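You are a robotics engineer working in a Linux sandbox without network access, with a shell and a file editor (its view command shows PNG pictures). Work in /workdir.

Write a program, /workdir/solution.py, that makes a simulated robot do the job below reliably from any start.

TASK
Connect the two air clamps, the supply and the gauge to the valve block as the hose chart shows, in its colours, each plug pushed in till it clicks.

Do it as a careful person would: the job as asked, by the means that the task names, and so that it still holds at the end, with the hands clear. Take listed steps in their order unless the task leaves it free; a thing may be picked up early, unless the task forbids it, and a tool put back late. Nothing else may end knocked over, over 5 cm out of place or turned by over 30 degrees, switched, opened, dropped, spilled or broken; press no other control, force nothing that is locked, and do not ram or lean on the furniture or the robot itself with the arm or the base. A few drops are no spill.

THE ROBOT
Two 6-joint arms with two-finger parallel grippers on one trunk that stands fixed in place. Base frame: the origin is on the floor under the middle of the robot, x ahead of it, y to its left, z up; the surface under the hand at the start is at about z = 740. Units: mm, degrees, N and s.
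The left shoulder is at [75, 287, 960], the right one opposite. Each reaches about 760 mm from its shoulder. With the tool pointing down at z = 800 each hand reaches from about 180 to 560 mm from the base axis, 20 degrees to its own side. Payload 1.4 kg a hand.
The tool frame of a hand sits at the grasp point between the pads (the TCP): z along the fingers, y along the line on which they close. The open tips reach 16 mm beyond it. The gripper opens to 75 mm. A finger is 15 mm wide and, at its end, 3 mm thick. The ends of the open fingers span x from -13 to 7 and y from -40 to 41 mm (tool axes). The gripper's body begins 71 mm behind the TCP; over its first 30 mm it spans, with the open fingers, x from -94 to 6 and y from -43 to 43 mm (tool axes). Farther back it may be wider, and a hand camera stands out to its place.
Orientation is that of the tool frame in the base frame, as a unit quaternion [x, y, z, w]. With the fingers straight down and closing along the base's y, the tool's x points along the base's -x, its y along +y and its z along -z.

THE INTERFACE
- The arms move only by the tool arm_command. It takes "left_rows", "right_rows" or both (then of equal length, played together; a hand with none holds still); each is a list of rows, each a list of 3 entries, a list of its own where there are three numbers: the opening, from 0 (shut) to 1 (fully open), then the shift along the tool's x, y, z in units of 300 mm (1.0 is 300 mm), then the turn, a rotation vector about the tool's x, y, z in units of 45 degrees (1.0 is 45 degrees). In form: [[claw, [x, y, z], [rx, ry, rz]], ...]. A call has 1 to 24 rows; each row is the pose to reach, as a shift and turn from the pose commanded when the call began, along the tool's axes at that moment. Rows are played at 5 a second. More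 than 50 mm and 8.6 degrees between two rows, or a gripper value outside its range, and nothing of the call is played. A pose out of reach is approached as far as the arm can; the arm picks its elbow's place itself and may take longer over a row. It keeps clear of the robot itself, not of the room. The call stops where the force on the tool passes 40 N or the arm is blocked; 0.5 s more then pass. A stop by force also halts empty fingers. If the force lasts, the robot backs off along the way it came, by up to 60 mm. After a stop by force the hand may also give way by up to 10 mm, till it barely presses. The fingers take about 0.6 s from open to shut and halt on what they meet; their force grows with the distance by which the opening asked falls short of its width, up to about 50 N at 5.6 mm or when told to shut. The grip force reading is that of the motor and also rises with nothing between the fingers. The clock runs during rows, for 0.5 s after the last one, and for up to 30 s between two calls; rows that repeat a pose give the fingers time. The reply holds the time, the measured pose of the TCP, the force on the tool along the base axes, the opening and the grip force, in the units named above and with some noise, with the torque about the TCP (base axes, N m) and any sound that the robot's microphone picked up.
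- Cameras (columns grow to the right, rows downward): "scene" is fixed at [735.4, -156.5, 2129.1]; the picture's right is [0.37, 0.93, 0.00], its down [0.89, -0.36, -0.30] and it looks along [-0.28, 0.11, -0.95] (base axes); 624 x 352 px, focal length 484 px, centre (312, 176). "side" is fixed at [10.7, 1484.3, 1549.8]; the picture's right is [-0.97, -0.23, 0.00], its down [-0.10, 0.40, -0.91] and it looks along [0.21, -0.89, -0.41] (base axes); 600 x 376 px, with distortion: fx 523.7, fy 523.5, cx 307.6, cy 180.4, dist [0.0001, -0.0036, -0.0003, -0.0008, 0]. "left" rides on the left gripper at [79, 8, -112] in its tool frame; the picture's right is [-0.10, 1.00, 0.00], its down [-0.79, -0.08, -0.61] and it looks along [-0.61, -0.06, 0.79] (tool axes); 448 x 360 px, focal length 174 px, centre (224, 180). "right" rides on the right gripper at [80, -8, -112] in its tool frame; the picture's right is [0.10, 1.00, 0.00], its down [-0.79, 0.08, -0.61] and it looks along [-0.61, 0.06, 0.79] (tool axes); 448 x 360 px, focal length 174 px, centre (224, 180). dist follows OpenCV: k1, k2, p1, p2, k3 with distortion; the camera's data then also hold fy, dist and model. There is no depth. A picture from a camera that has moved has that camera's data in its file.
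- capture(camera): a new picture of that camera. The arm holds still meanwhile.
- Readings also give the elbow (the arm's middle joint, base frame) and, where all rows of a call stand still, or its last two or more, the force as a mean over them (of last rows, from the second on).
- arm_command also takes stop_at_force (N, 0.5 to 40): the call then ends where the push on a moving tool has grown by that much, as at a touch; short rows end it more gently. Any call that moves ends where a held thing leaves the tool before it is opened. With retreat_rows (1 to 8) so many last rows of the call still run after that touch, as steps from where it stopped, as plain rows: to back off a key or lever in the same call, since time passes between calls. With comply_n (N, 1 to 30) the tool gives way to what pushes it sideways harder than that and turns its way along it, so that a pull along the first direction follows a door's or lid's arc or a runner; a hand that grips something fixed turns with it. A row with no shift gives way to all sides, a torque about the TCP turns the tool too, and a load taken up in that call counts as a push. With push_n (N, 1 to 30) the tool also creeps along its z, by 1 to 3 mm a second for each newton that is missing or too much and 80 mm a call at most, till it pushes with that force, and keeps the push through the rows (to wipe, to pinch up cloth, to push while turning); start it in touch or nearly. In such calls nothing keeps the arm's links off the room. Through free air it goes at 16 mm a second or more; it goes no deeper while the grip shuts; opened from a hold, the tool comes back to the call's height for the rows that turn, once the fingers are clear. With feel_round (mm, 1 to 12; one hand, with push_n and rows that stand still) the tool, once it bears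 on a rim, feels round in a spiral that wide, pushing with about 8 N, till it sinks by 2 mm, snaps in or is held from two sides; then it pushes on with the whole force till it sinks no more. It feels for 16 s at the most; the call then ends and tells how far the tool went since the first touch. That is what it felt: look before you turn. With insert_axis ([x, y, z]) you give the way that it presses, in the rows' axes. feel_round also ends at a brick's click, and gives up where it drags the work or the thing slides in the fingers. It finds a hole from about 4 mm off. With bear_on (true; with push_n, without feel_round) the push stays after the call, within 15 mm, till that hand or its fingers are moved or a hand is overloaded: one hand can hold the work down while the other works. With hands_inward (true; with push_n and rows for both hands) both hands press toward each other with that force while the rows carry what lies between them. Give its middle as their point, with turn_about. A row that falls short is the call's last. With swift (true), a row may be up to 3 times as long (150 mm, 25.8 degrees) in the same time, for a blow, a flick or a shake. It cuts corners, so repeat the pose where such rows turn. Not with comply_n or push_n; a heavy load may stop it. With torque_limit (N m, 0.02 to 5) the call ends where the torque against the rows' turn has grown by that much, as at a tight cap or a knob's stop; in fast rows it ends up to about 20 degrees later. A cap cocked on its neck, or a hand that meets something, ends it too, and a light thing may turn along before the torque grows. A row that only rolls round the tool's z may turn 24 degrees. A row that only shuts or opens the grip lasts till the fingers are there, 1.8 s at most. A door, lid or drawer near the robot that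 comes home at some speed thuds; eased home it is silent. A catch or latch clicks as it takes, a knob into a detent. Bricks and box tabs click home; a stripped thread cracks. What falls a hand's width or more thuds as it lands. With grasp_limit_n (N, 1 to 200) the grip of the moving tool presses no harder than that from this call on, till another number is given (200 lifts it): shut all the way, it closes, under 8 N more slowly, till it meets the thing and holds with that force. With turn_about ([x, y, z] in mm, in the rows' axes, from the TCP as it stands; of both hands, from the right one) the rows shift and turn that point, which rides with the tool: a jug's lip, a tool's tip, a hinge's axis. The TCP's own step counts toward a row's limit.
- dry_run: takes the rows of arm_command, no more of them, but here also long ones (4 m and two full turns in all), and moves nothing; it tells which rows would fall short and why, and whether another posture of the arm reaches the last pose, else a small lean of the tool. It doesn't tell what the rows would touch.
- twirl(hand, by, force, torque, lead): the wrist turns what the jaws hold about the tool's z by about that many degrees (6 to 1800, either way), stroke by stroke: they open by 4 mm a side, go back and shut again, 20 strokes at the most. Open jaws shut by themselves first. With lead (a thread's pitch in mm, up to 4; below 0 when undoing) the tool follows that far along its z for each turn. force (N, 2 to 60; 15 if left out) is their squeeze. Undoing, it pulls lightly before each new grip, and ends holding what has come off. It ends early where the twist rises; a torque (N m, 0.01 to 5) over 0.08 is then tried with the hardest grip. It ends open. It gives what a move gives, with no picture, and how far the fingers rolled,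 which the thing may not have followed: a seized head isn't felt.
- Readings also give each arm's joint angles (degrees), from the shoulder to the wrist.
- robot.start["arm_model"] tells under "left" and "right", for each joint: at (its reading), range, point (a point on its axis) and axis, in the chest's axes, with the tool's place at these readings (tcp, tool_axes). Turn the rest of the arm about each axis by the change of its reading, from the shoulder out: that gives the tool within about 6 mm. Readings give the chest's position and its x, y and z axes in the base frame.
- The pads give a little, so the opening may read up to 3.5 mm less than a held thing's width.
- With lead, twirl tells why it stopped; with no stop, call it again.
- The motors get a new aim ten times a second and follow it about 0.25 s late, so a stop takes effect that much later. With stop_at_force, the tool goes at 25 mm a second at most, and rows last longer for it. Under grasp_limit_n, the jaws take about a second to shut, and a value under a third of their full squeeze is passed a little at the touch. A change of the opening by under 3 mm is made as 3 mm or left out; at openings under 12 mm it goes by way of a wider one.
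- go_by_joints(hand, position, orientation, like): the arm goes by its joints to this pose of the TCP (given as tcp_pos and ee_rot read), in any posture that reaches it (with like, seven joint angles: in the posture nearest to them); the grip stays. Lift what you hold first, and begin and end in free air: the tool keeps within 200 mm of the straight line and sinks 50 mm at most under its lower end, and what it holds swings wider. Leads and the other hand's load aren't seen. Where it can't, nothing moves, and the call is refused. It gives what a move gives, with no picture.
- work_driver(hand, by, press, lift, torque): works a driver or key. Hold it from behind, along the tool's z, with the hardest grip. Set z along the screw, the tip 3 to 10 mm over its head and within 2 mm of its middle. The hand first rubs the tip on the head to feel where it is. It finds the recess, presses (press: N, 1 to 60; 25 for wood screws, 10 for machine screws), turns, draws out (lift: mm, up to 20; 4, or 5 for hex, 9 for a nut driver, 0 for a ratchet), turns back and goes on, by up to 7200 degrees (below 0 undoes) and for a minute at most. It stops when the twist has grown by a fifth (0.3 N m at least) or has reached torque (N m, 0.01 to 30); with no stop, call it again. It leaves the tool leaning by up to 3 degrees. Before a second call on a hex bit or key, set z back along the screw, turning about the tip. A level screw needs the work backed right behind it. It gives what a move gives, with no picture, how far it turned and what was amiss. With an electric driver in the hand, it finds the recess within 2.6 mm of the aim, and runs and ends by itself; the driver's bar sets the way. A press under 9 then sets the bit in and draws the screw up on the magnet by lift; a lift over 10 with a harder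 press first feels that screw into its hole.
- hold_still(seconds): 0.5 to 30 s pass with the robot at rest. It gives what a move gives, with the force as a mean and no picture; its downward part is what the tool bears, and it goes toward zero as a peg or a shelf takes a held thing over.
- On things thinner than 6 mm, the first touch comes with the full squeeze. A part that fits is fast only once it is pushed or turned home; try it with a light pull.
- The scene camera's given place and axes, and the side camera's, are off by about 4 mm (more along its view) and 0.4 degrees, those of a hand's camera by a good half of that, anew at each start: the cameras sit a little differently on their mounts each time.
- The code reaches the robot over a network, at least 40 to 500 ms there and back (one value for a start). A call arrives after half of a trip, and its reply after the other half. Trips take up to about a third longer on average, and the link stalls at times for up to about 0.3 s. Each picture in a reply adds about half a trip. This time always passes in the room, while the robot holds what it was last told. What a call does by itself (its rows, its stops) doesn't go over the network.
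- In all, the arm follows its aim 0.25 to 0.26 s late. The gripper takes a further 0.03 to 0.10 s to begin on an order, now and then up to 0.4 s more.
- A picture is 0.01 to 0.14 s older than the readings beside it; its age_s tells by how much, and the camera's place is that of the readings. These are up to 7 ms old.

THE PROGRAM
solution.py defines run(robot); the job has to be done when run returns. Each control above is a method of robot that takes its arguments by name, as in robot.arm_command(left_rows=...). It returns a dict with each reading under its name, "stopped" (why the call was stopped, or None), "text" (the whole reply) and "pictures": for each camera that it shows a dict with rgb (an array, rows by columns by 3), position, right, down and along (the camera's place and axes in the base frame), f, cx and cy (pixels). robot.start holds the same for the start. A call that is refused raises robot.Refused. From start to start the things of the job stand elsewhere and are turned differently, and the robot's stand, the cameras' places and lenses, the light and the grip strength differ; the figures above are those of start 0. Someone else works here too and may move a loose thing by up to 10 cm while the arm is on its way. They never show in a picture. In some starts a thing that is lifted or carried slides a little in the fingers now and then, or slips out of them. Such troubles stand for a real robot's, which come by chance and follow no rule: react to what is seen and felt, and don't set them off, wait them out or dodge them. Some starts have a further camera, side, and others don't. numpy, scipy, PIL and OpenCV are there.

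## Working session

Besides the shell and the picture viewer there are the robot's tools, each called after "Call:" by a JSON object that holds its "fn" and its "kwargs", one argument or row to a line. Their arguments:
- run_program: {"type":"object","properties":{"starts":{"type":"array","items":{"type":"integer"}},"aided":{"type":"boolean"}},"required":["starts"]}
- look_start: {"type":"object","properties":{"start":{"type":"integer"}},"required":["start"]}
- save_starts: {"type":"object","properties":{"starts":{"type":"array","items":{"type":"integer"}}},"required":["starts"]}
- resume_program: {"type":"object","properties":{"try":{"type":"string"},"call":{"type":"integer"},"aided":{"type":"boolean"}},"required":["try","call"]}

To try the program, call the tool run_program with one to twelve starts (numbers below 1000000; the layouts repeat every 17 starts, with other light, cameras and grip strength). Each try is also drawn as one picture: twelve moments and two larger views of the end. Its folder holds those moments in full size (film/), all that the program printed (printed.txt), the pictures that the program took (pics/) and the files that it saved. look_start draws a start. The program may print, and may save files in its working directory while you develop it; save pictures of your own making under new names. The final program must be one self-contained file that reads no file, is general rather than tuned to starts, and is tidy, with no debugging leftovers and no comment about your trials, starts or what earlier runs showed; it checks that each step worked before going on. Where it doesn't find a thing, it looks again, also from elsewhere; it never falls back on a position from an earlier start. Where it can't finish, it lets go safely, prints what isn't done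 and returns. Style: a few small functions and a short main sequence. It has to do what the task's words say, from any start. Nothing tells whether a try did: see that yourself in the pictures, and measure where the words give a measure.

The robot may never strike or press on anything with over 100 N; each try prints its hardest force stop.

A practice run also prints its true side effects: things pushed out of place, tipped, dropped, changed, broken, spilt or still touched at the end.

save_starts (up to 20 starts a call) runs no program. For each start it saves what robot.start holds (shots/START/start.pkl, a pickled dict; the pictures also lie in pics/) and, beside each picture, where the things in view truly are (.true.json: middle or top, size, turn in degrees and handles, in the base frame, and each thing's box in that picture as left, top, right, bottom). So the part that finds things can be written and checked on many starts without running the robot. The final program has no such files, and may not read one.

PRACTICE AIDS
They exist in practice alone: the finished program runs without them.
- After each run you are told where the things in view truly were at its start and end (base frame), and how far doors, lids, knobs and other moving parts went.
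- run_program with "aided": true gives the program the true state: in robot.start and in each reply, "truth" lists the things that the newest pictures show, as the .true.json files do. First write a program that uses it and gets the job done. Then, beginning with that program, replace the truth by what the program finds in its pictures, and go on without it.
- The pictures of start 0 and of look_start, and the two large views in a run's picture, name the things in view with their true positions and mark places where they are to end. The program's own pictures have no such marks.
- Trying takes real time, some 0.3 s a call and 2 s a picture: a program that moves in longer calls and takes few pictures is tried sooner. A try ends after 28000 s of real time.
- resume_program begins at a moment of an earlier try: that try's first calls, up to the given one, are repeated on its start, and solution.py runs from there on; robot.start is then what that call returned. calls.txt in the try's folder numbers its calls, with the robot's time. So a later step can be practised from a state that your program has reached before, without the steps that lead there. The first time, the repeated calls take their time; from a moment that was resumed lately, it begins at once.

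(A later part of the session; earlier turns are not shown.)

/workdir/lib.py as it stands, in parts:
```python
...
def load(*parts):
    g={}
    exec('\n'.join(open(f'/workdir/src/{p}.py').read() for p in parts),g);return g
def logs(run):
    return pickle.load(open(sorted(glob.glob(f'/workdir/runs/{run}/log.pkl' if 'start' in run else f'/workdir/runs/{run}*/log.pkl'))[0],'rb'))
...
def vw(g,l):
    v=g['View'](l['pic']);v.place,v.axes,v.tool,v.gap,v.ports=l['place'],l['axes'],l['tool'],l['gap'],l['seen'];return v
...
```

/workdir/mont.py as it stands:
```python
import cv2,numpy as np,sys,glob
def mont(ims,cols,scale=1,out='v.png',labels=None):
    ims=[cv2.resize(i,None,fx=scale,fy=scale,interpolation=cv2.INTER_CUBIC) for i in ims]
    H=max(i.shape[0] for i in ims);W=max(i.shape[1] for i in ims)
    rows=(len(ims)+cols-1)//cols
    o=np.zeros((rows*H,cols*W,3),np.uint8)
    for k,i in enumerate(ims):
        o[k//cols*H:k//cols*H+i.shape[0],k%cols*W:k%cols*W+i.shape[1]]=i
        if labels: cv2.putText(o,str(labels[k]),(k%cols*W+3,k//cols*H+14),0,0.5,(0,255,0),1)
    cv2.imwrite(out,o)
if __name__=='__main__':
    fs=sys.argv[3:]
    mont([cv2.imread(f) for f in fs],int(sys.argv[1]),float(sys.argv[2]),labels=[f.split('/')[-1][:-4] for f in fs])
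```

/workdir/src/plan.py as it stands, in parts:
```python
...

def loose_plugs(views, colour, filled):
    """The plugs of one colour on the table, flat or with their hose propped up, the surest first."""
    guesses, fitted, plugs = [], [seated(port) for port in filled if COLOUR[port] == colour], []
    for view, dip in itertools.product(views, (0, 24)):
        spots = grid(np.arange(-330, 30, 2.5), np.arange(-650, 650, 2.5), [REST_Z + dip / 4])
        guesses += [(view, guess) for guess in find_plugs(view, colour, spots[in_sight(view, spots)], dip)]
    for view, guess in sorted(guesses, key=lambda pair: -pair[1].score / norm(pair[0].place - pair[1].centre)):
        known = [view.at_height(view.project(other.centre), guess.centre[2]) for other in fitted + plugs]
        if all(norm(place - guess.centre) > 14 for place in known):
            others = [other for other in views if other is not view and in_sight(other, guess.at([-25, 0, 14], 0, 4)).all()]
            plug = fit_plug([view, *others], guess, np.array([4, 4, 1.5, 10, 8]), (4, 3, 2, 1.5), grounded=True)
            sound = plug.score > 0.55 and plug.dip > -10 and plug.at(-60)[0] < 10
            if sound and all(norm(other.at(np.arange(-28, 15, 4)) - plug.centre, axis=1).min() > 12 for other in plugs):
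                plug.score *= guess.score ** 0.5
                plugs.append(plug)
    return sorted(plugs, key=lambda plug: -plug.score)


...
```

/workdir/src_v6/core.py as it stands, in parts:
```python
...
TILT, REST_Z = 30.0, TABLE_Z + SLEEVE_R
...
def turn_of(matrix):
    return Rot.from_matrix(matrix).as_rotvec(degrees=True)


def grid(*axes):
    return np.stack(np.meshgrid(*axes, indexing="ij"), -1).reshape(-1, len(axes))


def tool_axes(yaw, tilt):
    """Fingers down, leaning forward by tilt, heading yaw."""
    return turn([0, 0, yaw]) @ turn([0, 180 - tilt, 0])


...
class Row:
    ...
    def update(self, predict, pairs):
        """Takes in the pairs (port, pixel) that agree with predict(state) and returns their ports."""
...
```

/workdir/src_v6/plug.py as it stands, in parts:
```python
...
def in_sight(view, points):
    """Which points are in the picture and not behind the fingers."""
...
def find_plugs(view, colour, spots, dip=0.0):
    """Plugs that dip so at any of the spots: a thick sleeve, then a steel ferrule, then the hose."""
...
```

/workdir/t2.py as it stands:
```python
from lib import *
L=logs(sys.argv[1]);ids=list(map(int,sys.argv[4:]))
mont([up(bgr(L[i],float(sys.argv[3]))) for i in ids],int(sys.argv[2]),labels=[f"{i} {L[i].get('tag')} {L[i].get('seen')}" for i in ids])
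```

```bash
cd /workdir && python3 sm.py 053_start16 x; python3 sm.py 053_start3 x
```

```text
[25] R p8 t35 C red [-127 -105] y-21 s0.96 -> 10 t(1.4,-0.2,-1.4) 13N:4.6 35N:12.7 35N:8.2 *37N:10.7 OK
[63] R p13 t106 
[70] L p16 t118 C blue [-145 168] y6 s0.93 -> 1 t(1.1,0.1,-1.1) 13N:8.7 35N:13.7 *35N:24.6 OK
[106] L p21 t179 S blue [-159 92] y-45 d16 s0.59 to [-80 116] 0 LOST pickFAIL o
[124] L p25 t201 S red [-29 62] y7 s0.90 to [-80 92] 0 pick+ 
[147] L p29 t236 S red [-64 152] y-12 s0.92 to [-110 212] 9 pick+ 
[171] L p33 t269 C blue [-176 107] y-63 s0.53 -> 5 F40 OK
[200] L p38 t324 o
[206] L p41 t333 
[212] L p44 t342 S red [-72 84] y1 s0.48 to [-110 138] 0 pick-42+ 
[235] L p48 t381 o
[241] L p51 t391 
[247] L p54 t403 S red [13 85] y-4 s0.46 to [-80 139] 0 LOST pickFAIL 
[261] L p58 t422 o
[267] L p61 t432 
[273] L p64 t442 
[279] L p67 t451 S red [-106 137] y2 s0.65 to [-80 89] 0 pick+ o
[303] L p71 t482 
[310] R p74 t495 S blue [-107 -65] y6 s0.73 to [-80 -95] 0 pick+ 
[333] R p78 t526 C red [-85 -58] y43 s0.91 -> 6 pick+ h h t(3.3,-1.3,-3.9) 13N:3.4 -1N:-25.7 h h OK
[376] R p86 t611 C blue [-93 -165] y7 s0.94 -> 9 OK
[405] R p91 t659 C blue [-65 -80] y20 s0.86 -> 7 t(-1.8,-2.3,-7.9) 13N:-2.1 -1N:-33.0 h t(-2.1,-1.3,-8.0) 13N:-3.4 -1N:-35.9 h t(-0.6,-2.9,-6.8) 13N:-0.5 -1N:-33.7 h t(-1.0,-0.4,-6.4) 13N:-0.8 -1N:-35.6 h t(-1.4,-2.5,-8.3) 13N:-1.4 -1N:-29.7 NO
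[465] R p100 t781 C blue [-67 -54] y26 s0.86 -> 7 F40 OK
[493] R p105 t831 C white [-174 -194] y13 s0.80 -> 8 t(1.1,-2.1,-6.4) 13N:1.2 -1N:-30.8 h t(3.7,0.2,0.4) 13N:8.5 35N:12.1 *35N:20.5 OK
[534] R p111 t910 C white [-130 -292] y-53 s0.95 -> 11 t(1.3,0.3,-6.3) 13N:1.6 -1N:-28.3 h OK
[569] R p117 t977 
[576] L p120 t989 S red [-8 -29] y8 s0.92 to [-110 -101] 25 oa(-50,27) pick-42FAIL o
[620] L p124 t1022 C red [-81 90] y-0 s0.67 -> 4 LANE(5,12) a(0,12) t(2.9,1.3,-4.4) 13N:10.9 35N:20.3 35N:17.0 37N:16.2 -10N:-20.7 h h t(7.1,-0.6,0.9) OKo
[675] L p131 t1133 C red [-85 220] y32 s0.63 -> 2 LANE(5,-3) a(10,-21) t(3.6,-0.1,-0.0) 13N:9.3 35N:15.5 *35N:17.4 OK
[708] L p136 t1198 C yellow [-40 310] y6 s0.64 -> 3 OK
[738] L p141 t1251 C yellow [-116 282] y45 s0.61 -> 0 t(-0.9,2.1,-8.0) 13N:-1.0 -1N:-31.9 h t(1.0,-0.0,1.4) 13N:6.5 35N:13.1 *35N:21.0 OK
[779] L p147 t1331 
[786] R p150 t1342 
FILLED [0, 1, 2, 3, 4, 5, 6, 7, 8, 9, 10, 11] cpu 101 wall 19:05:27

[25] R p8 t32 
[31] R p11 t40 
[37] R p14 t48 S red [-94 -41] y-13 s0.90 to [-80 -95] 0 pick+ 
[59] R p18 t82 
[65] R p21 t90 
[71] R p24 t98 S red [-75 -87] y-13 s0.84 to [-80 -141] 0 pick+ 
[92] R p28 t129 
[98] R p31 t137 
[104] R p34 t145 S red [-71 -138] y-20 s0.90 to [-80 -264] 0 pick+ 
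[125] R p38 t177 S white [-125 -211] y-3 s0.84 to [-80 -139] 31 pick+ 
[155] R p42 t210 S blue [-120 -223] y32 s0.93 to [-80 -313] -27 pick+ 
[184] R p46 t246 C red [-36 -302] y-16 s0.90 -> 10 pick+ h h t(4.9,-0.3,-0.4) 13N:7.3 35N:12.8 35N:14.6 *37N:25.1 OK
[230] R p52 t323 
[237] L p55 t334 S red [-122 90] y48 s0.94 to [-80 114] 0 pick+ 
[264] L p59 t370 S red [-43 22] y28 s0.92 to [-110 -26] -12 pick+ 
[290] L p63 t404 C blue [-65 156] y-14 s0.92 -> 5 t(1.1,0.9,-5.7) 13N:1.5 -1N:-28.0 h t(3.6,-0.1,0.6) 13N:8.9 35N:14.0 *35N:22.1 OK
[332] L p69 t483 C blue [-73 189] y34 s0.90 -> 1 t(2.7,0.4,-1.0) 13N:10.4 35N:15.6 *35N:20.7 OK
[363] L p74 t539 C red [-89 96] y2 s0.96 -> 2 t(4.5,-0.1,-1.4) 13N:11.2 35N:14.5 *35N:19.5 OK
[396] L p79 t596 C red [-115 -57] y-62 s0.74 -> 4 pick+ h h t(8.6,-0.1,-1.5) OK
[429] L p85 t659 C yellow [-112 309] y-7 s0.90 -> 3 t(6.3,-0.3,-0.9) 13N:9.1 35N:15.7 *35N:23.4 OK
[463] L p90 t720 C yellow [-118 308] y54 s0.92 -> 0 t(4.8,0.1,-1.0) 13N:10.9 35N:15.5 *35N:22.1 OK
[494] L p95 t778 
[501] R p98 t789 S blue [-154 -132] y28 s0.83 to [-80 -108] 0 pick+ 
[525] R p102 t821 C red [-99 -38] y52 s0.89 -> 6 OK
[553] R p107 t872 S white [-78 -181] y1 s0.77 to [-80 -265] 0 pick+ 
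[579] R p111 t911 C blue [-85 -106] y4 s0.90 -> 7 OK
[609] R p116 t961 C blue [-70 -206] y-24 s0.92 -> 9 OK
[638] R p121 t1010 C white [-92 -272] y-61 s0.67 -> 8 pick+ h0 NO
[665] R p126 t1055 C white [-123 -286] y-34 s0.94 -> 11 OK
[694] R p131 t1103 C white [-93 -163] y48 s0.80 -> 8 a(0,18) t(3.7,-2.2,-3.0) 13N:3.7 -1N:-28.6 h OK
[730] R p137 t1173 
[737] L p140 t1183 
FILLED [0, 1, 2, 3, 4, 5, 6, 7, 8, 9, 10, 11] cpu 84 wall 19:00:25
```

```bash
cd /workdir && for s in 0 10 13; do python3 sm.py 053_start$s x; done; python3 t2.py 053_start6 3 1.3 62 64 65 81 83 84 122 124 125
```

```text
[25] R p8 t31 S white [-49 -229] y-11 s0.92 to [-110 -253] 0 pick+ 
[50] R p12 t61 S red [-34 4] y-11 s0.84 to [-80 -20] 0 pick+ 
[74] R p16 t93 C red [-64 -84] y8 s0.84 -> 10 t(0.5,1.0,-6.6) 13N:0.6 -1N:-30.5 h t(2.8,-0.8,0.8) 13N:8.8 35N:13.7 *35N:19.0 OK
[117] R p22 t171 
[124] L p25 t182 C blue [-77 162] y-2 s0.88 -> 5 OK
[156] L p30 t232 C blue [-57 260] y43 s0.88 -> 1 OK
[184] L p35 t281 C red [-119 120] y4 s0.93 -> 2 OK
[213] L p40 t328 C red [-99 20] y-40 s0.85 -> 4 a(-5,-6) OK
[242] L p45 t382 C yellow [-102 387] y97 d13 s0.83 -> 3 SLIP pick+ h h OK
[278] L p51 t448 C yellow [-16 248] y10 d22 s0.50 -> 0 a(-45,15) pickFAIL 
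[295] L p55 t476 S yellow [-8 249] y23 s0.65 to [-80 273] 27 a(-50,15) pick-64+ 
[320] L p59 t517 C yellow [-84 285] y39 s0.95 -> 0 OK
[347] L p64 t564 
[354] R p67 t574 S blue [-153 -81] y28 s0.93 to [-110 21] 30 pick+ F40 
[378] R p71 t609 C red [-66 -39] y43 s0.84 -> 6 OK
[406] R p76 t658 C blue [-84 -156] y-6 s0.88 -> 9 t(1.7,0.6,-0.3) 13N:8.3 35N:15.3 *35N:19.3 OK
[439] R p81 t714 C blue [-112 0] y52 s0.86 -> 7 OK
[466] R p86 t763 C white [-104 -257] y-1 s0.94 -> 8 OK
[496] R p91 t813 C white [-95 -290] y-44 s0.94 -> 11 OK
[523] R p96 t860 
[530] L p99 t870 
FILLED [0, 1, 2, 3, 4, 5, 6, 7, 8, 9, 10, 11] cpu 54 wall 18:53:24

[25] R p8 t30 S blue [-43 -255] y9 s0.90 to [-80 -357] -44 pick+ 
[50] R p12 t61 C red [-44 -117] y1 s0.83 -> 10 OK
[82] R p17 t110 
[89] L p20 t120 C blue [-77 210] y-31 s0.95 -> 5 t(4.7,-0.6,-0.9) 13N:11.2 35N:17.4 *35N:23.2 OK
[131] L p25 t179 S yellow [-119 138] y-57 s0.93 to [-80 282] 27 pick+ 
[154] L p29 t210 C blue [-43 219] y37 s0.75 -> 1 OK
[181] L p34 t257 C red [-70 -1] y33 s0.93 -> 2 t(5.9,0.8,-1.7) 13N:12.3 35N:16.0 *35N:24.3 OK
[222] L p39 t317 C red [-93 -59] y-58 s0.70 -> 4 SLIP pick+ h h OK
[254] L p45 t376 C yellow [-81 264] y-0 s0.89 -> 0 OK
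[283] L p50 t423 C yellow [-136 145] y-61 s0.72 -> 3 a(5,-9) t(2.3,1.2,-2.3) 13N:9.8 35N:17.0 *35N:21.5 OK
[314] L p55 t483 
[321] R p58 t493 C red [-86 -26] y50 s0.85 -> 6 OK
[349] R p63 t541 C blue [-57 -159] y8 s0.86 -> 7 OK
[378] R p68 t587 C blue [-99 -304] y-51 s0.92 -> 9 SLIP t(4.8,0.5,-1.5) 13N:8.6 35N:13.3 35N:22.2 *37N:21.6 OK
[415] R p73 t657 C white [-118 -240] y11 s0.89 -> 8 F40 OK
[444] R p78 t704 C white [-130 -313] y-60 s0.97 -> 11 OK
[471] R p83 t751 
[478] L p86 t761 
FILLED [0, 1, 2, 3, 4, 5, 6, 7, 8, 9, 10, 11] cpu 47 wall 18:50:29

[25] R p8 t39 S blue [-49 -243] y-11 s0.93 to [-110 -297] -8 pick+ 
[50] R p12 t76 C red [-90 -32] y-39 s0.93 -> 10 t(4.6,-0.9,-0.1) 13N:10.9 35N:17.6 *35N:17.2 OK
[84] R p17 t147 
[91] L p20 t160 S red [-96 41] y12 s0.89 to [-110 -31] -28 pick+ 
[117] L p24 t200 C blue [-60 217] y-7 s0.85 -> 5 pick+ h h OK
[150] L p30 t268 S yellow [-148 141] y-22 s0.85 to [-80 273] 21 pick+ 
[173] L p34 t306 C blue [-37 211] y34 s0.75 -> 1 OK
[202] L p39 t367 C red [-109 82] y-9 s0.90 -> 2 a(0,6) t(-1.2,0.6,-6.0) 13N:6.2 35N:9.0 35N:11.4 *37N:14.0 OK
[242] L p44 t455 C red [-111 1] y-51 s0.96 -> 4 OK
[271] L p49 t518 C yellow [-83 256] y-6 s0.84 -> 0 OK
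[301] L p54 t577 C yellow [-145 133] y-66 s0.59 -> 3 a(10,-6) OK
[330] L p59 t640 
[337] R p62 t653 C red [-92 -95] y39 s0.96 -> 6 OK
[367] R p67 t714 C blue [-63 -179] y-6 s0.90 -> 7 a(5,3) t(5.1,0.4,-1.3) 13N:10.3 35N:15.3 *35N:22.9 OK
[400] R p72 t782 C blue [-101 -263] y-49 s0.93 -> 9 LANE(0,3) t(5.2,-0.1,-0.2) 13N:11.3 35N:18.1 *35N:19.4 OK
[431] R p77 t849 C white [-67 -342] y-19 s0.86 -> 8 t(4.2,-0.1,-0.7) 13N:9.9 35N:16.8 *35N:8.0 OK
[465] R p82 t920 C white [-124 -310] y-57 s0.98 -> 11 t(2.2,0.7,-5.1) 13N:3.0 -1N:-27.7 h OK
[501] R p88 t999 
[508] L p91 t1012 
FILLED [0, 1, 2, 3, 4, 5, 6, 7, 8, 9, 10, 11] cpu 50 wall 18:55:41
```

View /workdir/v.png

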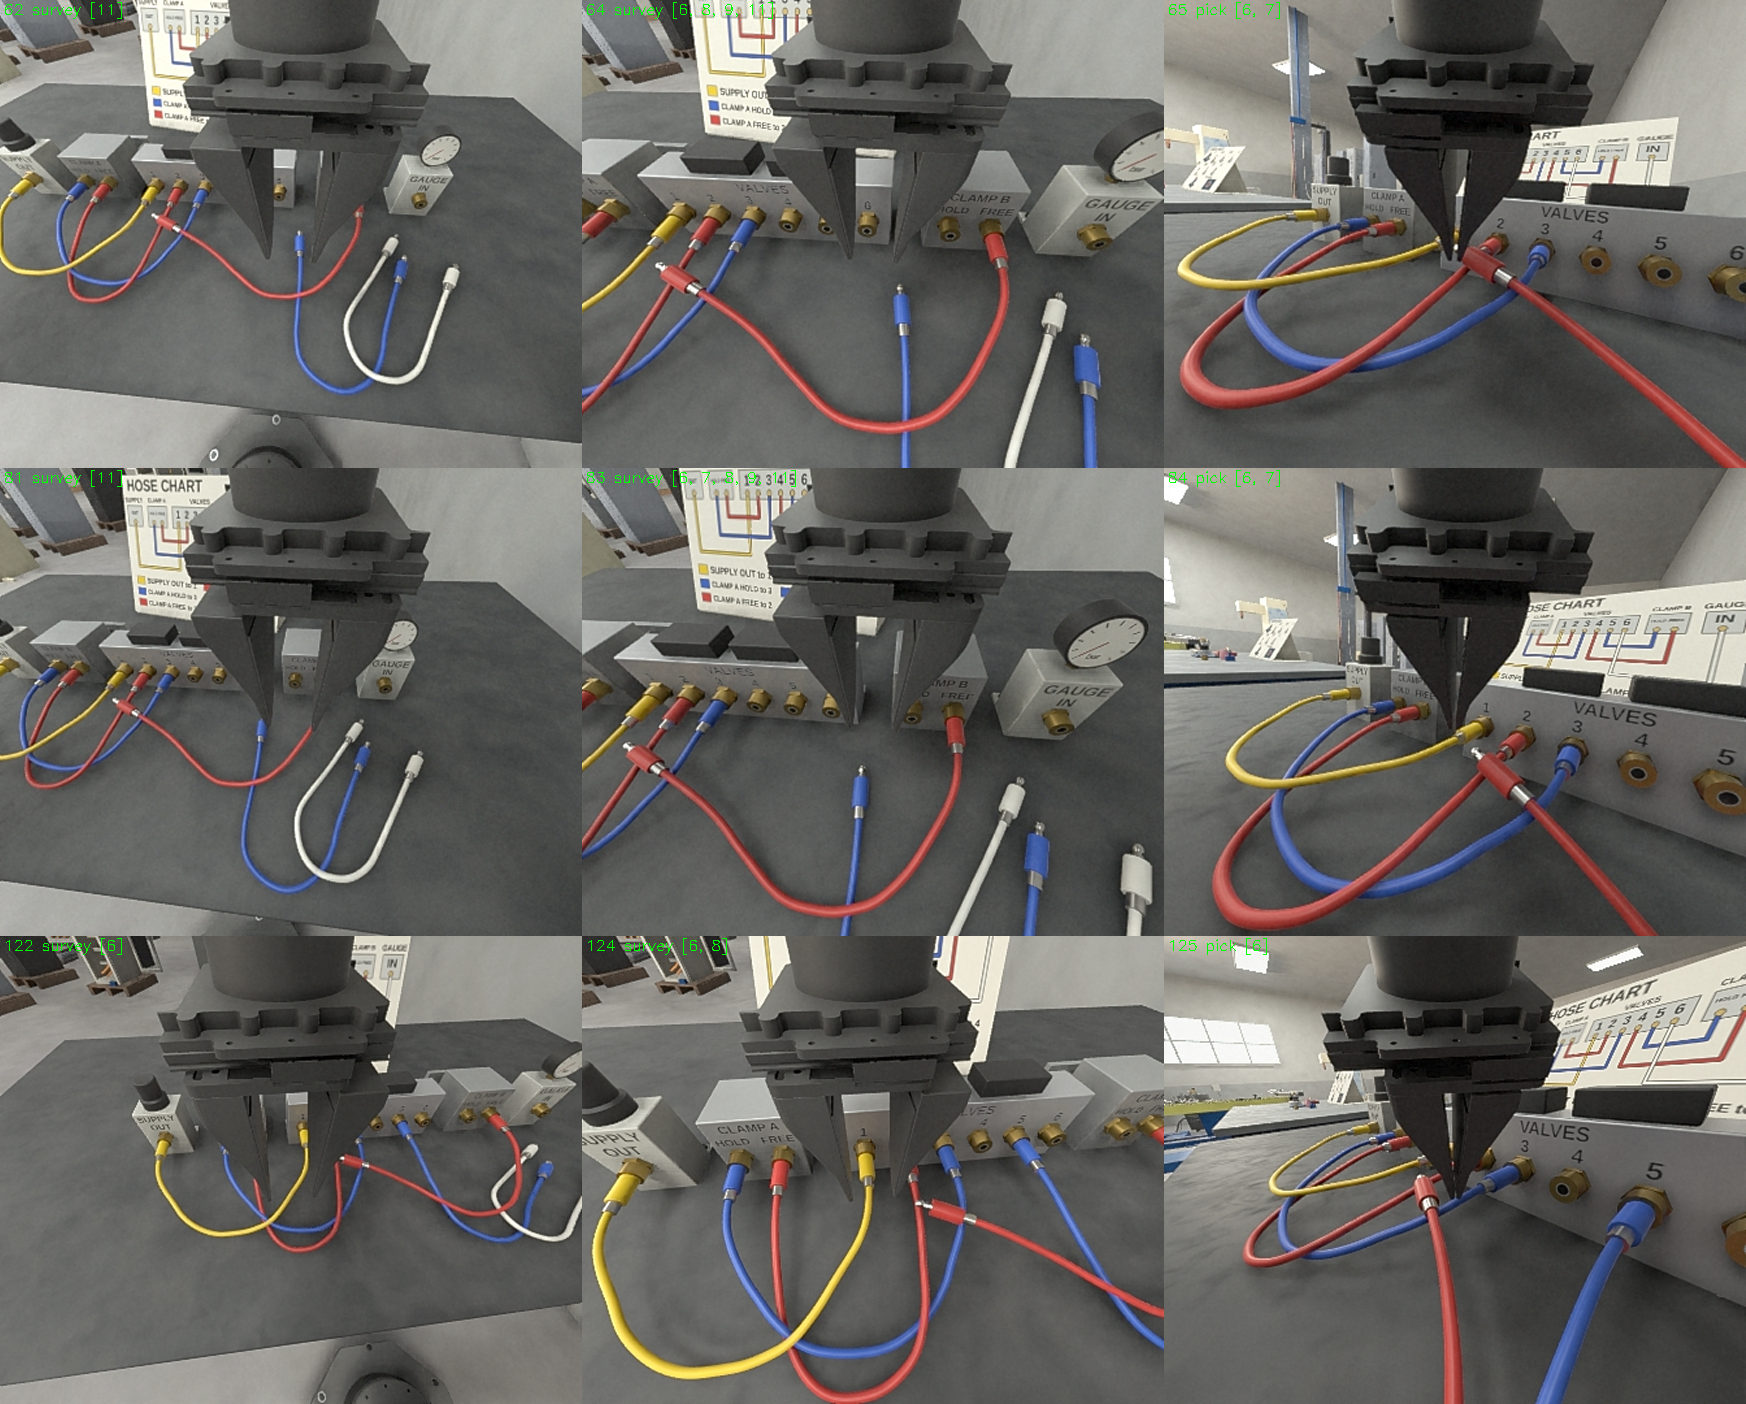

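```bash
cd /workdir && python3 t2.py 053_start6 3 1.1 208 211 212 214 216 217; cp v.png v1.png; python3 t2.py 053_start16 3 1.1 38 40 43 94 95 96 97 98 104;  grep -n -A8 'held' runs/053_start16/printed.txt | sed -n '/pic 95/,/insert 7 False/p' | cut -c1-150 | grep -v wob | head -30; grep links runs/053_start16/printed.txt | grep red | sed -n 6,16p
```

```text
364:[419]   held [ 14.8  -1.0 -11.1] [ 0.0 -2.4  0.3] w 13.4 ports [2, 3, 4, 7, 8] pic 95
365-[422]    touch [-1.8 -2.3 -7.9] [ 0.7 -0.4 -1.2] prev [ 0.1 -1.5 -1.8] [-0.0  0.1  1.2]
366-[423]    push 13 [-2.1 -2.1 -4.1] [ 0.1  0.4  0.2]
367-[424]    push -1 [-33.0  -2.2  -9.3] [-0.7  1.1  0.3]
369:[427]   held [ 14.7  -1.0 -11.6] [-0.0 -2.0  0.4] w 13.4 ports [2, 3, 4, 7] pic 96
370-[430]    touch [-2.1 -1.3 -8.0] [ 0.7 -0.9 -1.5] prev [ 2.8 -1.2  0.5] [-0.1 -0.5  0.8]
371-[431]    push 13 [-3.4 -0.5 -4.9] [ 0.1  0.5  0.1]
372-[432]    push -1 [-35.9  -2.0  -9.9] [-0.6  1.2  0.1]
374:[435]   held [ 16.2  -0.9 -11.9] [-0.0 -2.2  0.6] w 13.4 ports [2, 3, 4, 7] pic 97
375-[438]    touch [-0.6 -2.9 -6.8] [ 0.8 -0.9 -1.3] prev [ 1.3  0.2 -0.1] [-0.3  0.2  0.7]
376-[439]    push 13 [-0.5 -2.4 -2.3] [-0.0  0.7  0.2]
377-[440]    push -1 [-33.7  -2.5  -9.3] [-0.7  1.4  0.2]
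379:[443]   held [ 16.1  -0.6 -11.4] [-0.0 -2.2  0.7] w 13.4 ports [2, 3, 4, 7] pic 98
380-[446]    touch [-1.0 -0.4 -6.4] [ 0.6 -1.1 -1.5] prev [ 1.9  0.8  0.5] [-1.1 -1.3 -0.8]
381-[447]    push 13 [-0.8 -0.6 -3.1] [ 0.2  0.4  0.2]
382-[448]    push -1 [-35.6  -2.0 -11.2] [-0.7  1.6  0.1]
384:[451]   held [ 15.8  -0.9 -11.4] [-0.0 -2.6  0.7] w 13.4 ports [3, 4, 7] pic 99
385-[454]    touch [-1.4 -2.5 -8.3] [ 0.7 -0.7 -1.7] prev [-1.2  0.6 -0.7] [ 0.7 -0.6 -0.3]
386-[455]    push 13 [-1.4 -2.4 -4.8] [-0.2  0.8  0.2]
387-[456]    push -1 [-29.7  -1.4  -7.1] [-0.6  1.0  0.4]
388-[456]  insert 7 False
      links red ['P10', 84, 151, -33] [ 40.0  40.0  25.1   4.7  40.0  40.0]
      links red ['P10', 210, 97, -28] [ 40.0  40.0   2.8  19.3  40.0  40.0]
      links red ['P10', 83, -29, 97] [ 40.0  40.0  40.0  40.0  40.0  40.0]
      links red ['P10', -115] [ 40.0]
      links red ['P10', 84] [ 40.0]
      links red ['P10', 136, -30] [ 40.0   2.9  40.0]
      links red ['P10', -205, -128] [ 40.0  40.0  40.0]
      links red ['P10', -142, 84] [ 40.0  40.0  40.0]
      links red ['P10', -16, 144, -28, 213] [ 10.3  40.0   3.4  40.0  40.0  40.0  40.0  40.0  25.4  40.0]
      links red ['P10', -95] [ 40.0]
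      links red ['P10', 137, -38, 146, -11] [ 40.0   6.1  40.0  23.3  40.0  40.0  40.0  40.0  40.0  40.0]
```

View /workdir/v1.png

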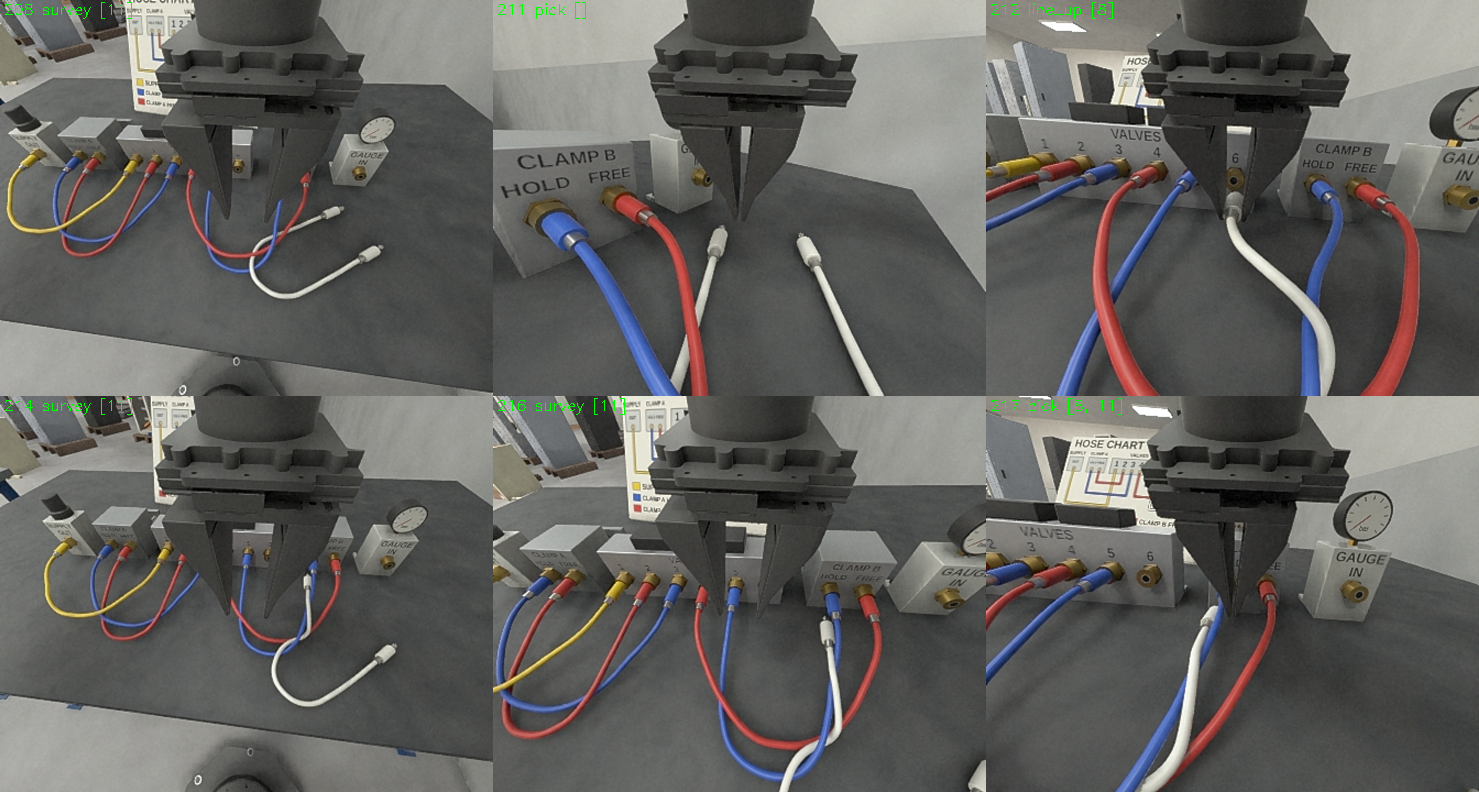

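View /workdir/v.png

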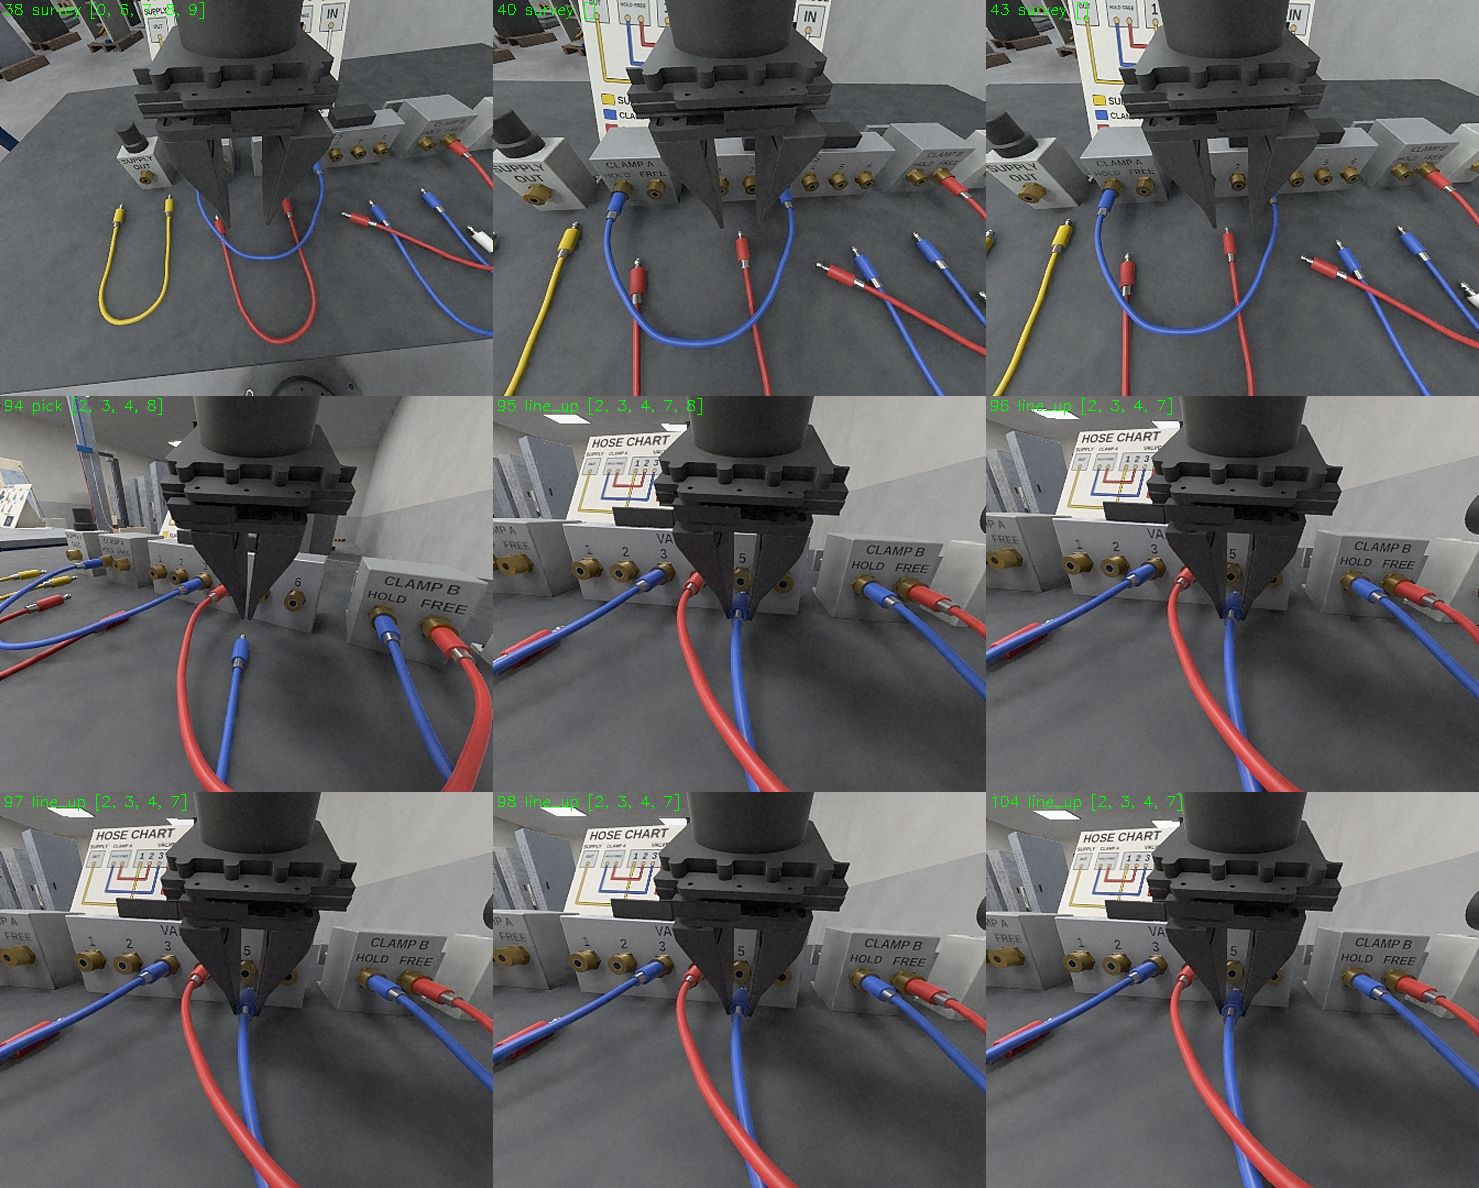

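```bash
cd /workdir && cat > t17.py <<'E'
from lib import *
import time
g=load('core','plug','plan');globals().update({k:g[k] for k in g if not k.startswith('__')})
L=logs(sys.argv[1]);c=sys.argv[2]
_f=g['fit_plug']
def f(views,guess,*a,**k):
    r=_f(views,guess,*a,**k);print('    fit',[V.index(v) for v in views],guess.centre,round(guess.yaw),round(guess.dip),f'{guess.score:.2f} ->',r.centre,round(r.yaw),round(r.dip),f'{r.score:.2f} low {r.lowest:.1f}');return r
if sys.argv[3]=='v': g['fit_plug']=f
for k in map(int,sys.argv[4:]):
    V=[vw(g,l) for l in L[k:k+3]];fill=set(L[k+2]['filled']);t=time.time()
    P=g['loose_plugs'](V,c,fill);print(k,f'{time.time()-t:.1f}s',' '.join(f'{p.centre.round()}y{p.yaw:.0f}d{p.dip:.0f}s{p.score:.2f}' for p in P))
E
python3 t17.py 053_start16 red v 38 41 48; python3 t17.py 053_start6 red v 62 122 126
```

```text
    fit [2, 0, 1] [-100.    97.5  753.5] 0 24 0.84 -> [-98.   97.4 753.4] 1 13 0.57 low 3.0
    fit [2, 0] [-135.   -10.   747.5] 60 0 0.86 -> [-134.1   -9.7  748.1] 54 5 0.52 low -0.6
    fit [2, 0] [-135.    -7.5  753.5] 45 24 0.76 -> [-134.9   -9.3  750. ] 49 15 0.48 low -0.8
    fit [1, 0, 2] [-72.5  82.5 747.5] 0 0 0.97 -> [-71.8  83.7 747.7] 2 1 0.64 low -0.0
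    fit [0, 2] [-112.5  -30.   747.5] 53 0 0.89 -> [-112.3  -29.8  747.5] 53 6 0.56 low -1.4
    fit [2, 0] [ -25.  -242.5  747.5] 0 0 0.93 -> [ -23.3 -241.9  747.4] 8 -1 0.50 low -0.3
    fit [2, 0, 1] [-122.5  217.5  747.5] 7 0 0.43 -> [-121.2  215.6  751.3] 15 11 0.47 low 1.3
    fit [0, 1, 2] [-100.   210.   747.5] 7 0 0.52 -> [-100.9  210.9  749.5] 12 2 0.52 low 1.6
    fit [2, 0, 1] [-122.5  215.   753.5] 22 24 0.37 -> [-121.4  215.4  751.7] 16 11 0.52 low 1.7
    fit [2, 0] [ -35.  -230.   753.5] -22 24 0.47 -> [ -26.6 -236.5  750.9] 1 4 0.50 low 2.6
    fit [0, 1, 2] [-105.   207.5  753.5] 7 24 0.24 -> [-102.5  210.7  751.7] 13 13 0.45 low 1.3
38 0.6s [-72.  84. 748.]y2d1s0.63 [-112.  -30.  747.]y53d6s0.53 [-98.  97. 753.]y1d13s0.52
    fit [2, 0] [-132.5  -12.5  747.5] 53 0 0.90 -> [-132.1  -12.   747.5] 54 5 0.48 low -1.1
    fit [2, 0] [-135.   -10.   753.5] 45 24 0.86 -> [-133.3  -11.9  749.8] 50 12 0.46 low -0.5
    fit [1, 0, 2] [-72.5  85.  747.5] 0 0 0.96 -> [-73.3  87.4 751.3] 1 3 0.50 low 3.1
    fit [2, 0, 1] [-92.5  97.5 747.5] 0 0 0.75 -> [-95.4  96.6 751.5] 2 13 0.48 low 1.2
    fit [2, 0, 1] [-97.5  97.5 753.5] 0 24 0.70 -> [-96.1  96.6 752.8] 2 14 0.47 low 2.2
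    fit [1, 0, 2] [-80.   90.  753.5] -15 24 0.64 -> [-77.7  89.7 754.8] -10 17 0.44 low 3.1
    fit [2, 0] [ -17.5 -250.   747.5] 7 0 0.92 -> [ -17.5 -248.7  747.7] 8 -2 0.50 low -0.2
    fit [2, 0, 1] [-120.   217.5  747.5] 7 0 0.44 -> [-119.2  216.7  750.3] 15 9 0.34 low 0.7
    fit [2, 0, 1] [-122.5  215.   753.5] 22 24 0.37 -> [-121.3  214.7  753.7] 18 15 0.39 low 2.7
    fit [0, 2] [   0.  -120.   747.5] 60 0 0.65 -> [  -1.1 -114.9  749.8] 72 -9 0.52 low 0.1
    fit [0, 2] [ -10.  -117.5  753.5] 38 24 0.49 -> [  -4.9 -116.   752.3] 47 12 0.60 low 2.2
    fit [2, 0] [ -30.  -237.5  753.5] -22 24 0.41 -> [ -21.7 -243.   751.3] -1 5 0.50 low 2.7
    fit [2, 0] [ -22.5 -237.5  747.5] 30 0 0.23 -> [ -19.1 -242.8  751.2] 24 -11 0.50 low 1.2
41 0.6s [  -5. -116.  752.]y47d12s0.42
    fit [2, 0, 1] [-135.   152.5  747.5] 0 0 0.82 -> [-135.4  151.9  747.7] 2 5 0.47 low -1.0
    fit [2, 0, 1] [-132.5  217.5  753.5] 0 24 0.79 -> [-133.5  216.8  756.4] 0 19 0.47 low 3.8
    fit [1, 0, 2] [-105.   137.5  747.5] 0 0 0.97 -> [-105.4  137.   747.8] 1 1 0.66 low 0.1
    fit [2, 0, 1] [-130.   220.   747.5] -7 0 0.80 -> [-131.3  219.9  749.3] -6 8 0.50 low -0.0
    fit [2, 0] [-142.5    0.   747.5] 60 0 0.79 -> [-142.6   -1.7  745.8] 56 0 0.38 low -1.7
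    fit [2, 0, 1] [-137.5  150.   753.5] 0 24 0.69 -> [-136.7  150.9  753. ] 3 13 0.50 low 2.5
    fit [2, 0] [-145.     0.   753.5] 45 24 0.62 -> [-143.9    0.2  751.3] 48 19 0.50 low -1.1
    fit [0, 2] [-117.5  -27.5  753.5] 38 24 0.84 -> [-113.5  -29.4  749. ] 47 12 0.55 low -1.2
    fit [0, 2] [-112.5  -30.   747.5] 60 0 0.85 -> [-112.1  -30.6  746.9] 55 3 0.56 low -1.3
    fit [2, 0] [ -40.  -217.5  747.5] 7 0 0.82 -> [ -39.1 -218.9  747. ] 8 0 0.47 low -0.6
    fit [2, 0] [ -50.  -210.   753.5] -22 24 0.50 -> [ -42.7 -214.1  750.6] -2 7 0.49 low 1.5
    fit [0, 1, 2] [-97.5 210.  747.5] -7 0 0.37 -> [-100.8  211.3  748.1] -8 1 0.50 low 0.3
    fit [0, 1, 2] [-102.5  207.5  753.5] -7 24 0.25 -> [-103.   210.3  754.2] 2 27 0.37 low -1.6
48 0.6s [-105.  137.  748.]y1d1s0.65 [-112.  -31.  747.]y55d3s0.51
    fit [2, 0] [-55.   90.  747.5] 68 0 0.51 -> [-56.3  89.9 753.8] 68 -15 0.91 low 2.9
    fit [0, 2] [-42.5  82.5 747.5] 68 0 0.52 -> [-41.1  85.5 750.7] 67 -12 0.54 low 0.5
    fit [2, 0] [-62.5  85.  753.5] 15 24 0.34 -> [-63.2  83.2 756. ] 22 30 0.61 low -0.7
62 0.3s [-63.  83. 756.]y22d30s0.36
    fit [2, 0] [-60.   25.  753.5] 38 24 0.66 -> [-57.   30.2 752.3] 54 10 0.90 low 2.5
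    fit [1, 0, 2] [-55.    5.  747.5] -53 0 0.28 -> [-55.2   7.1 749.5] -55 5 0.34 low 0.9
    fit [0, 1, 2] [-42.5  40.  747.5] -38 0 0.28 -> [-47.7  40.7 753.4] -41 19 0.44 low 0.8
    fit [0] [  17.5 -285.   747.5] 15 0 0.23 -> [  21.9 -290.3  751.4] 13 -11 1.00 low 1.5
122 0.3s [-57.  30. 752.]y54d10s0.73
    fit [2, 1] [-55.   42.5 747.5] 68 0 0.67 -> [-52.7  43.8 748.5] 63 -2 0.56 low 0.5
    fit [1, 2] [-55.    2.5 753.5] 15 24 0.71 -> [-57.6   8.8 756.2] 26 25 0.59 low 1.3
    fit [1, 2] [-50.   15.  747.5] -53 0 0.41 -> [-51.3  12.5 748. ] -53 3 0.35 low -0.3
126 0.3s [-58.   9. 756.]y26d25s0.50 [-53.  44. 748.]y63d-2s0.46
```

```bash
cd /workdir && cat > t18.py <<'E'
from lib import *
g=load('core','plug','plan');globals().update({k:g[k] for k in g if not k.startswith('__')})
L=logs(sys.argv[1])
for k in map(int,sys.argv[2:]):
    l=L[k];v=vw(g,l);out=''
    for c in('red','blue','yellow'):
        sp=grid(np.arange(-330,30,2.5),np.arange(-650,650,2.5),[REST_Z])
        out+=' '.join(f'{c[0]}({p.centre[0]:.0f},{p.centre[1]:.0f})' for p in sorted(find_plugs(v,c,sp[in_sight(v,sp)]),key=lambda p:-p.centre[1]) if p.score>.6)+' '
    print(k,l['tag'],l['seen'],l['tool'][0].round(),turn_of(l['tool'][1]@tool_axes(0,0).T),l['angles'].round(),f"age {l['pic'].get('age_s')}\n     ",out)
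E
python3 t18.py 053_start16 16 17 18 21 22 23 38 39 40 41 42 43 44 45 46; grep -m3 'out of reach' runs/053_start16/printed.txt; python3 -c "
import pickle;s=pickle.load(open('shots/16/start.pkl','rb'));print(s['arm_model']['left']['range'])"
```

```text
16 survey [0, 1, 3, 4] [-215.  125.  951.] [-6.5 -0.9 -0.8] [32. 24. 84. 73. 84. 32.] age 0.055
      r(-112,-30) r(25,-300) b(-145,168) b(-145,58) b(-95,-170)  
17 survey [1, 2, 3, 4, 5] [-73. 316. 857.] [ 2.2 -0.1  1.2] [ 4. 50. 63. 73. 90.  6.] age 0.037
      r(-42,158) r(-30,60) b(-145,162) y(-50,405) y(-40,310) 
18 survey [0, 2, 4, 6, 7, 8, 9] [-91. 100. 872.] [-4.2 -2.3 -0.9] [28. 60. 41. 81. 86. 27.] age 0.029
      r(-40,160) r(-30,62) r(-112,-32) r(18,-312) b(-145,170) b(-148,58) b(-95,-170) y(-40,312) 
21 survey [0, 3, 7] [-197.  158.  930.] [-0.9  2.  -1.2] [28. 30. 80. 77. 86. 27.] age 0.042
      r(-112,-30) r(22,-302) b(-130,72) b(-92,-168)  
22 survey [2, 3, 4] [-68. 318. 868.] [2.2 0.9 1.1] [ 4. 52. 56. 78. 90.  5.] age 0.024
      r(-40,158) r(-30,60) b(12,225) y(-50,405) y(-40,308) 
23 survey [] [-90. 103. 861.] [-2.8  0.4 -0.8] [27. 67. 30. 88. 85. 27.] age 0.05
      r(-78,170) r(-142,0) r(-40,-218) b(-28,270) b(-158,90) y(-72,315) 
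38 survey [0, 6, 7, 8, 9] [-180.  157.  934.] [4.5 1.9 0.4] [28. 36. 69. 85. 91. 30.] age 0.054
      r(-72,85) r(-112,-30) r(20,-300) b(-95,-168)  
39 survey [0, 2, 4] [-75. 324. 870.] [4.2 2.6 2.1] [ 4. 52. 55. 81. 92.  7.] age 0.03
      r(-72,82) b(10,228) y(-50,405) y(-40,310) 
40 survey [] [-104.  103.  858.] [-0.3  1.9 -0.2] [28. 65. 34. 88. 87. 29.] age 0.029
      r(-95,98) r(-135,-10) r(-25,-242) b(-10,270) b(-118,-132)  
41 survey [] [-223.   88.  950.] [0.1 1.7 0.2] [38. 34. 68. 85. 87. 39.] age 0.048
      r(0,-120)   
42 survey [0, 3, 4, 6, 7] [-98. 257. 868.] [4.5 3.  1.9] [12. 49. 62. 79. 92. 15.] age 0.04
      r(-72,85) b(15,242) b(15,-22) y(-50,408) y(-40,310) 
43 survey [] [-115.   95.  861.] [ 0.8  1.9 -0.3] [30. 63. 37. 88. 88. 30.] age 0.039
      r(-92,98) r(-132,-12) r(-18,-250) b(-5,272) b(-115,-138) y(-60,315) 
44 survey [] [-173.  223.  943.] [ 0.5 -0.3  2. ] [18. 27. 81. 78. 88. 21.] age 0.052
      r(-28,-105) b(2,-280)  
45 survey [2, 3] [-56. 384. 862.] [ 2.3 -0.5  2. ] [-4. 54. 53. 78. 90. -2.] age 0.054
      r(-100,210) b(10,212) y(-50,405) y(-40,308) 
46 survey [0, 4, 6, 7, 8] [-84. 171. 863.] [-2.8  0.2 -0.1] [20. 55. 51. 78. 86. 20.] age 0.033
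      r(-72,85) r(-112,-35) b(15,255) b(15,-10) y(-50,408) y(-40,310) 
[123]    ! ['left hand out of reach, approached as far as the arm can: row 6 (row 6: joint 4 at its end (1 is at the shoulder); short by 20.0 m']
[205]    ! ['left hand out of reach, approached as far as the arm can: row 5 (row 5: joint 4 at its end (1 is at the shoulder); short by 23.0 m']
[240]    ! ['left hand out of reach, approached as far as the arm can: row 6 (row 6: joint 4 at its end (1 is at the shoulder); short by 13.0 m']
[[-148.0, 173.0], [-88.0, 118.0], [0.0, 0.0], [2.0, 175.0], [-88.0, 88.0], [2.0, 178.0], [-118.0, 118.0]]
```

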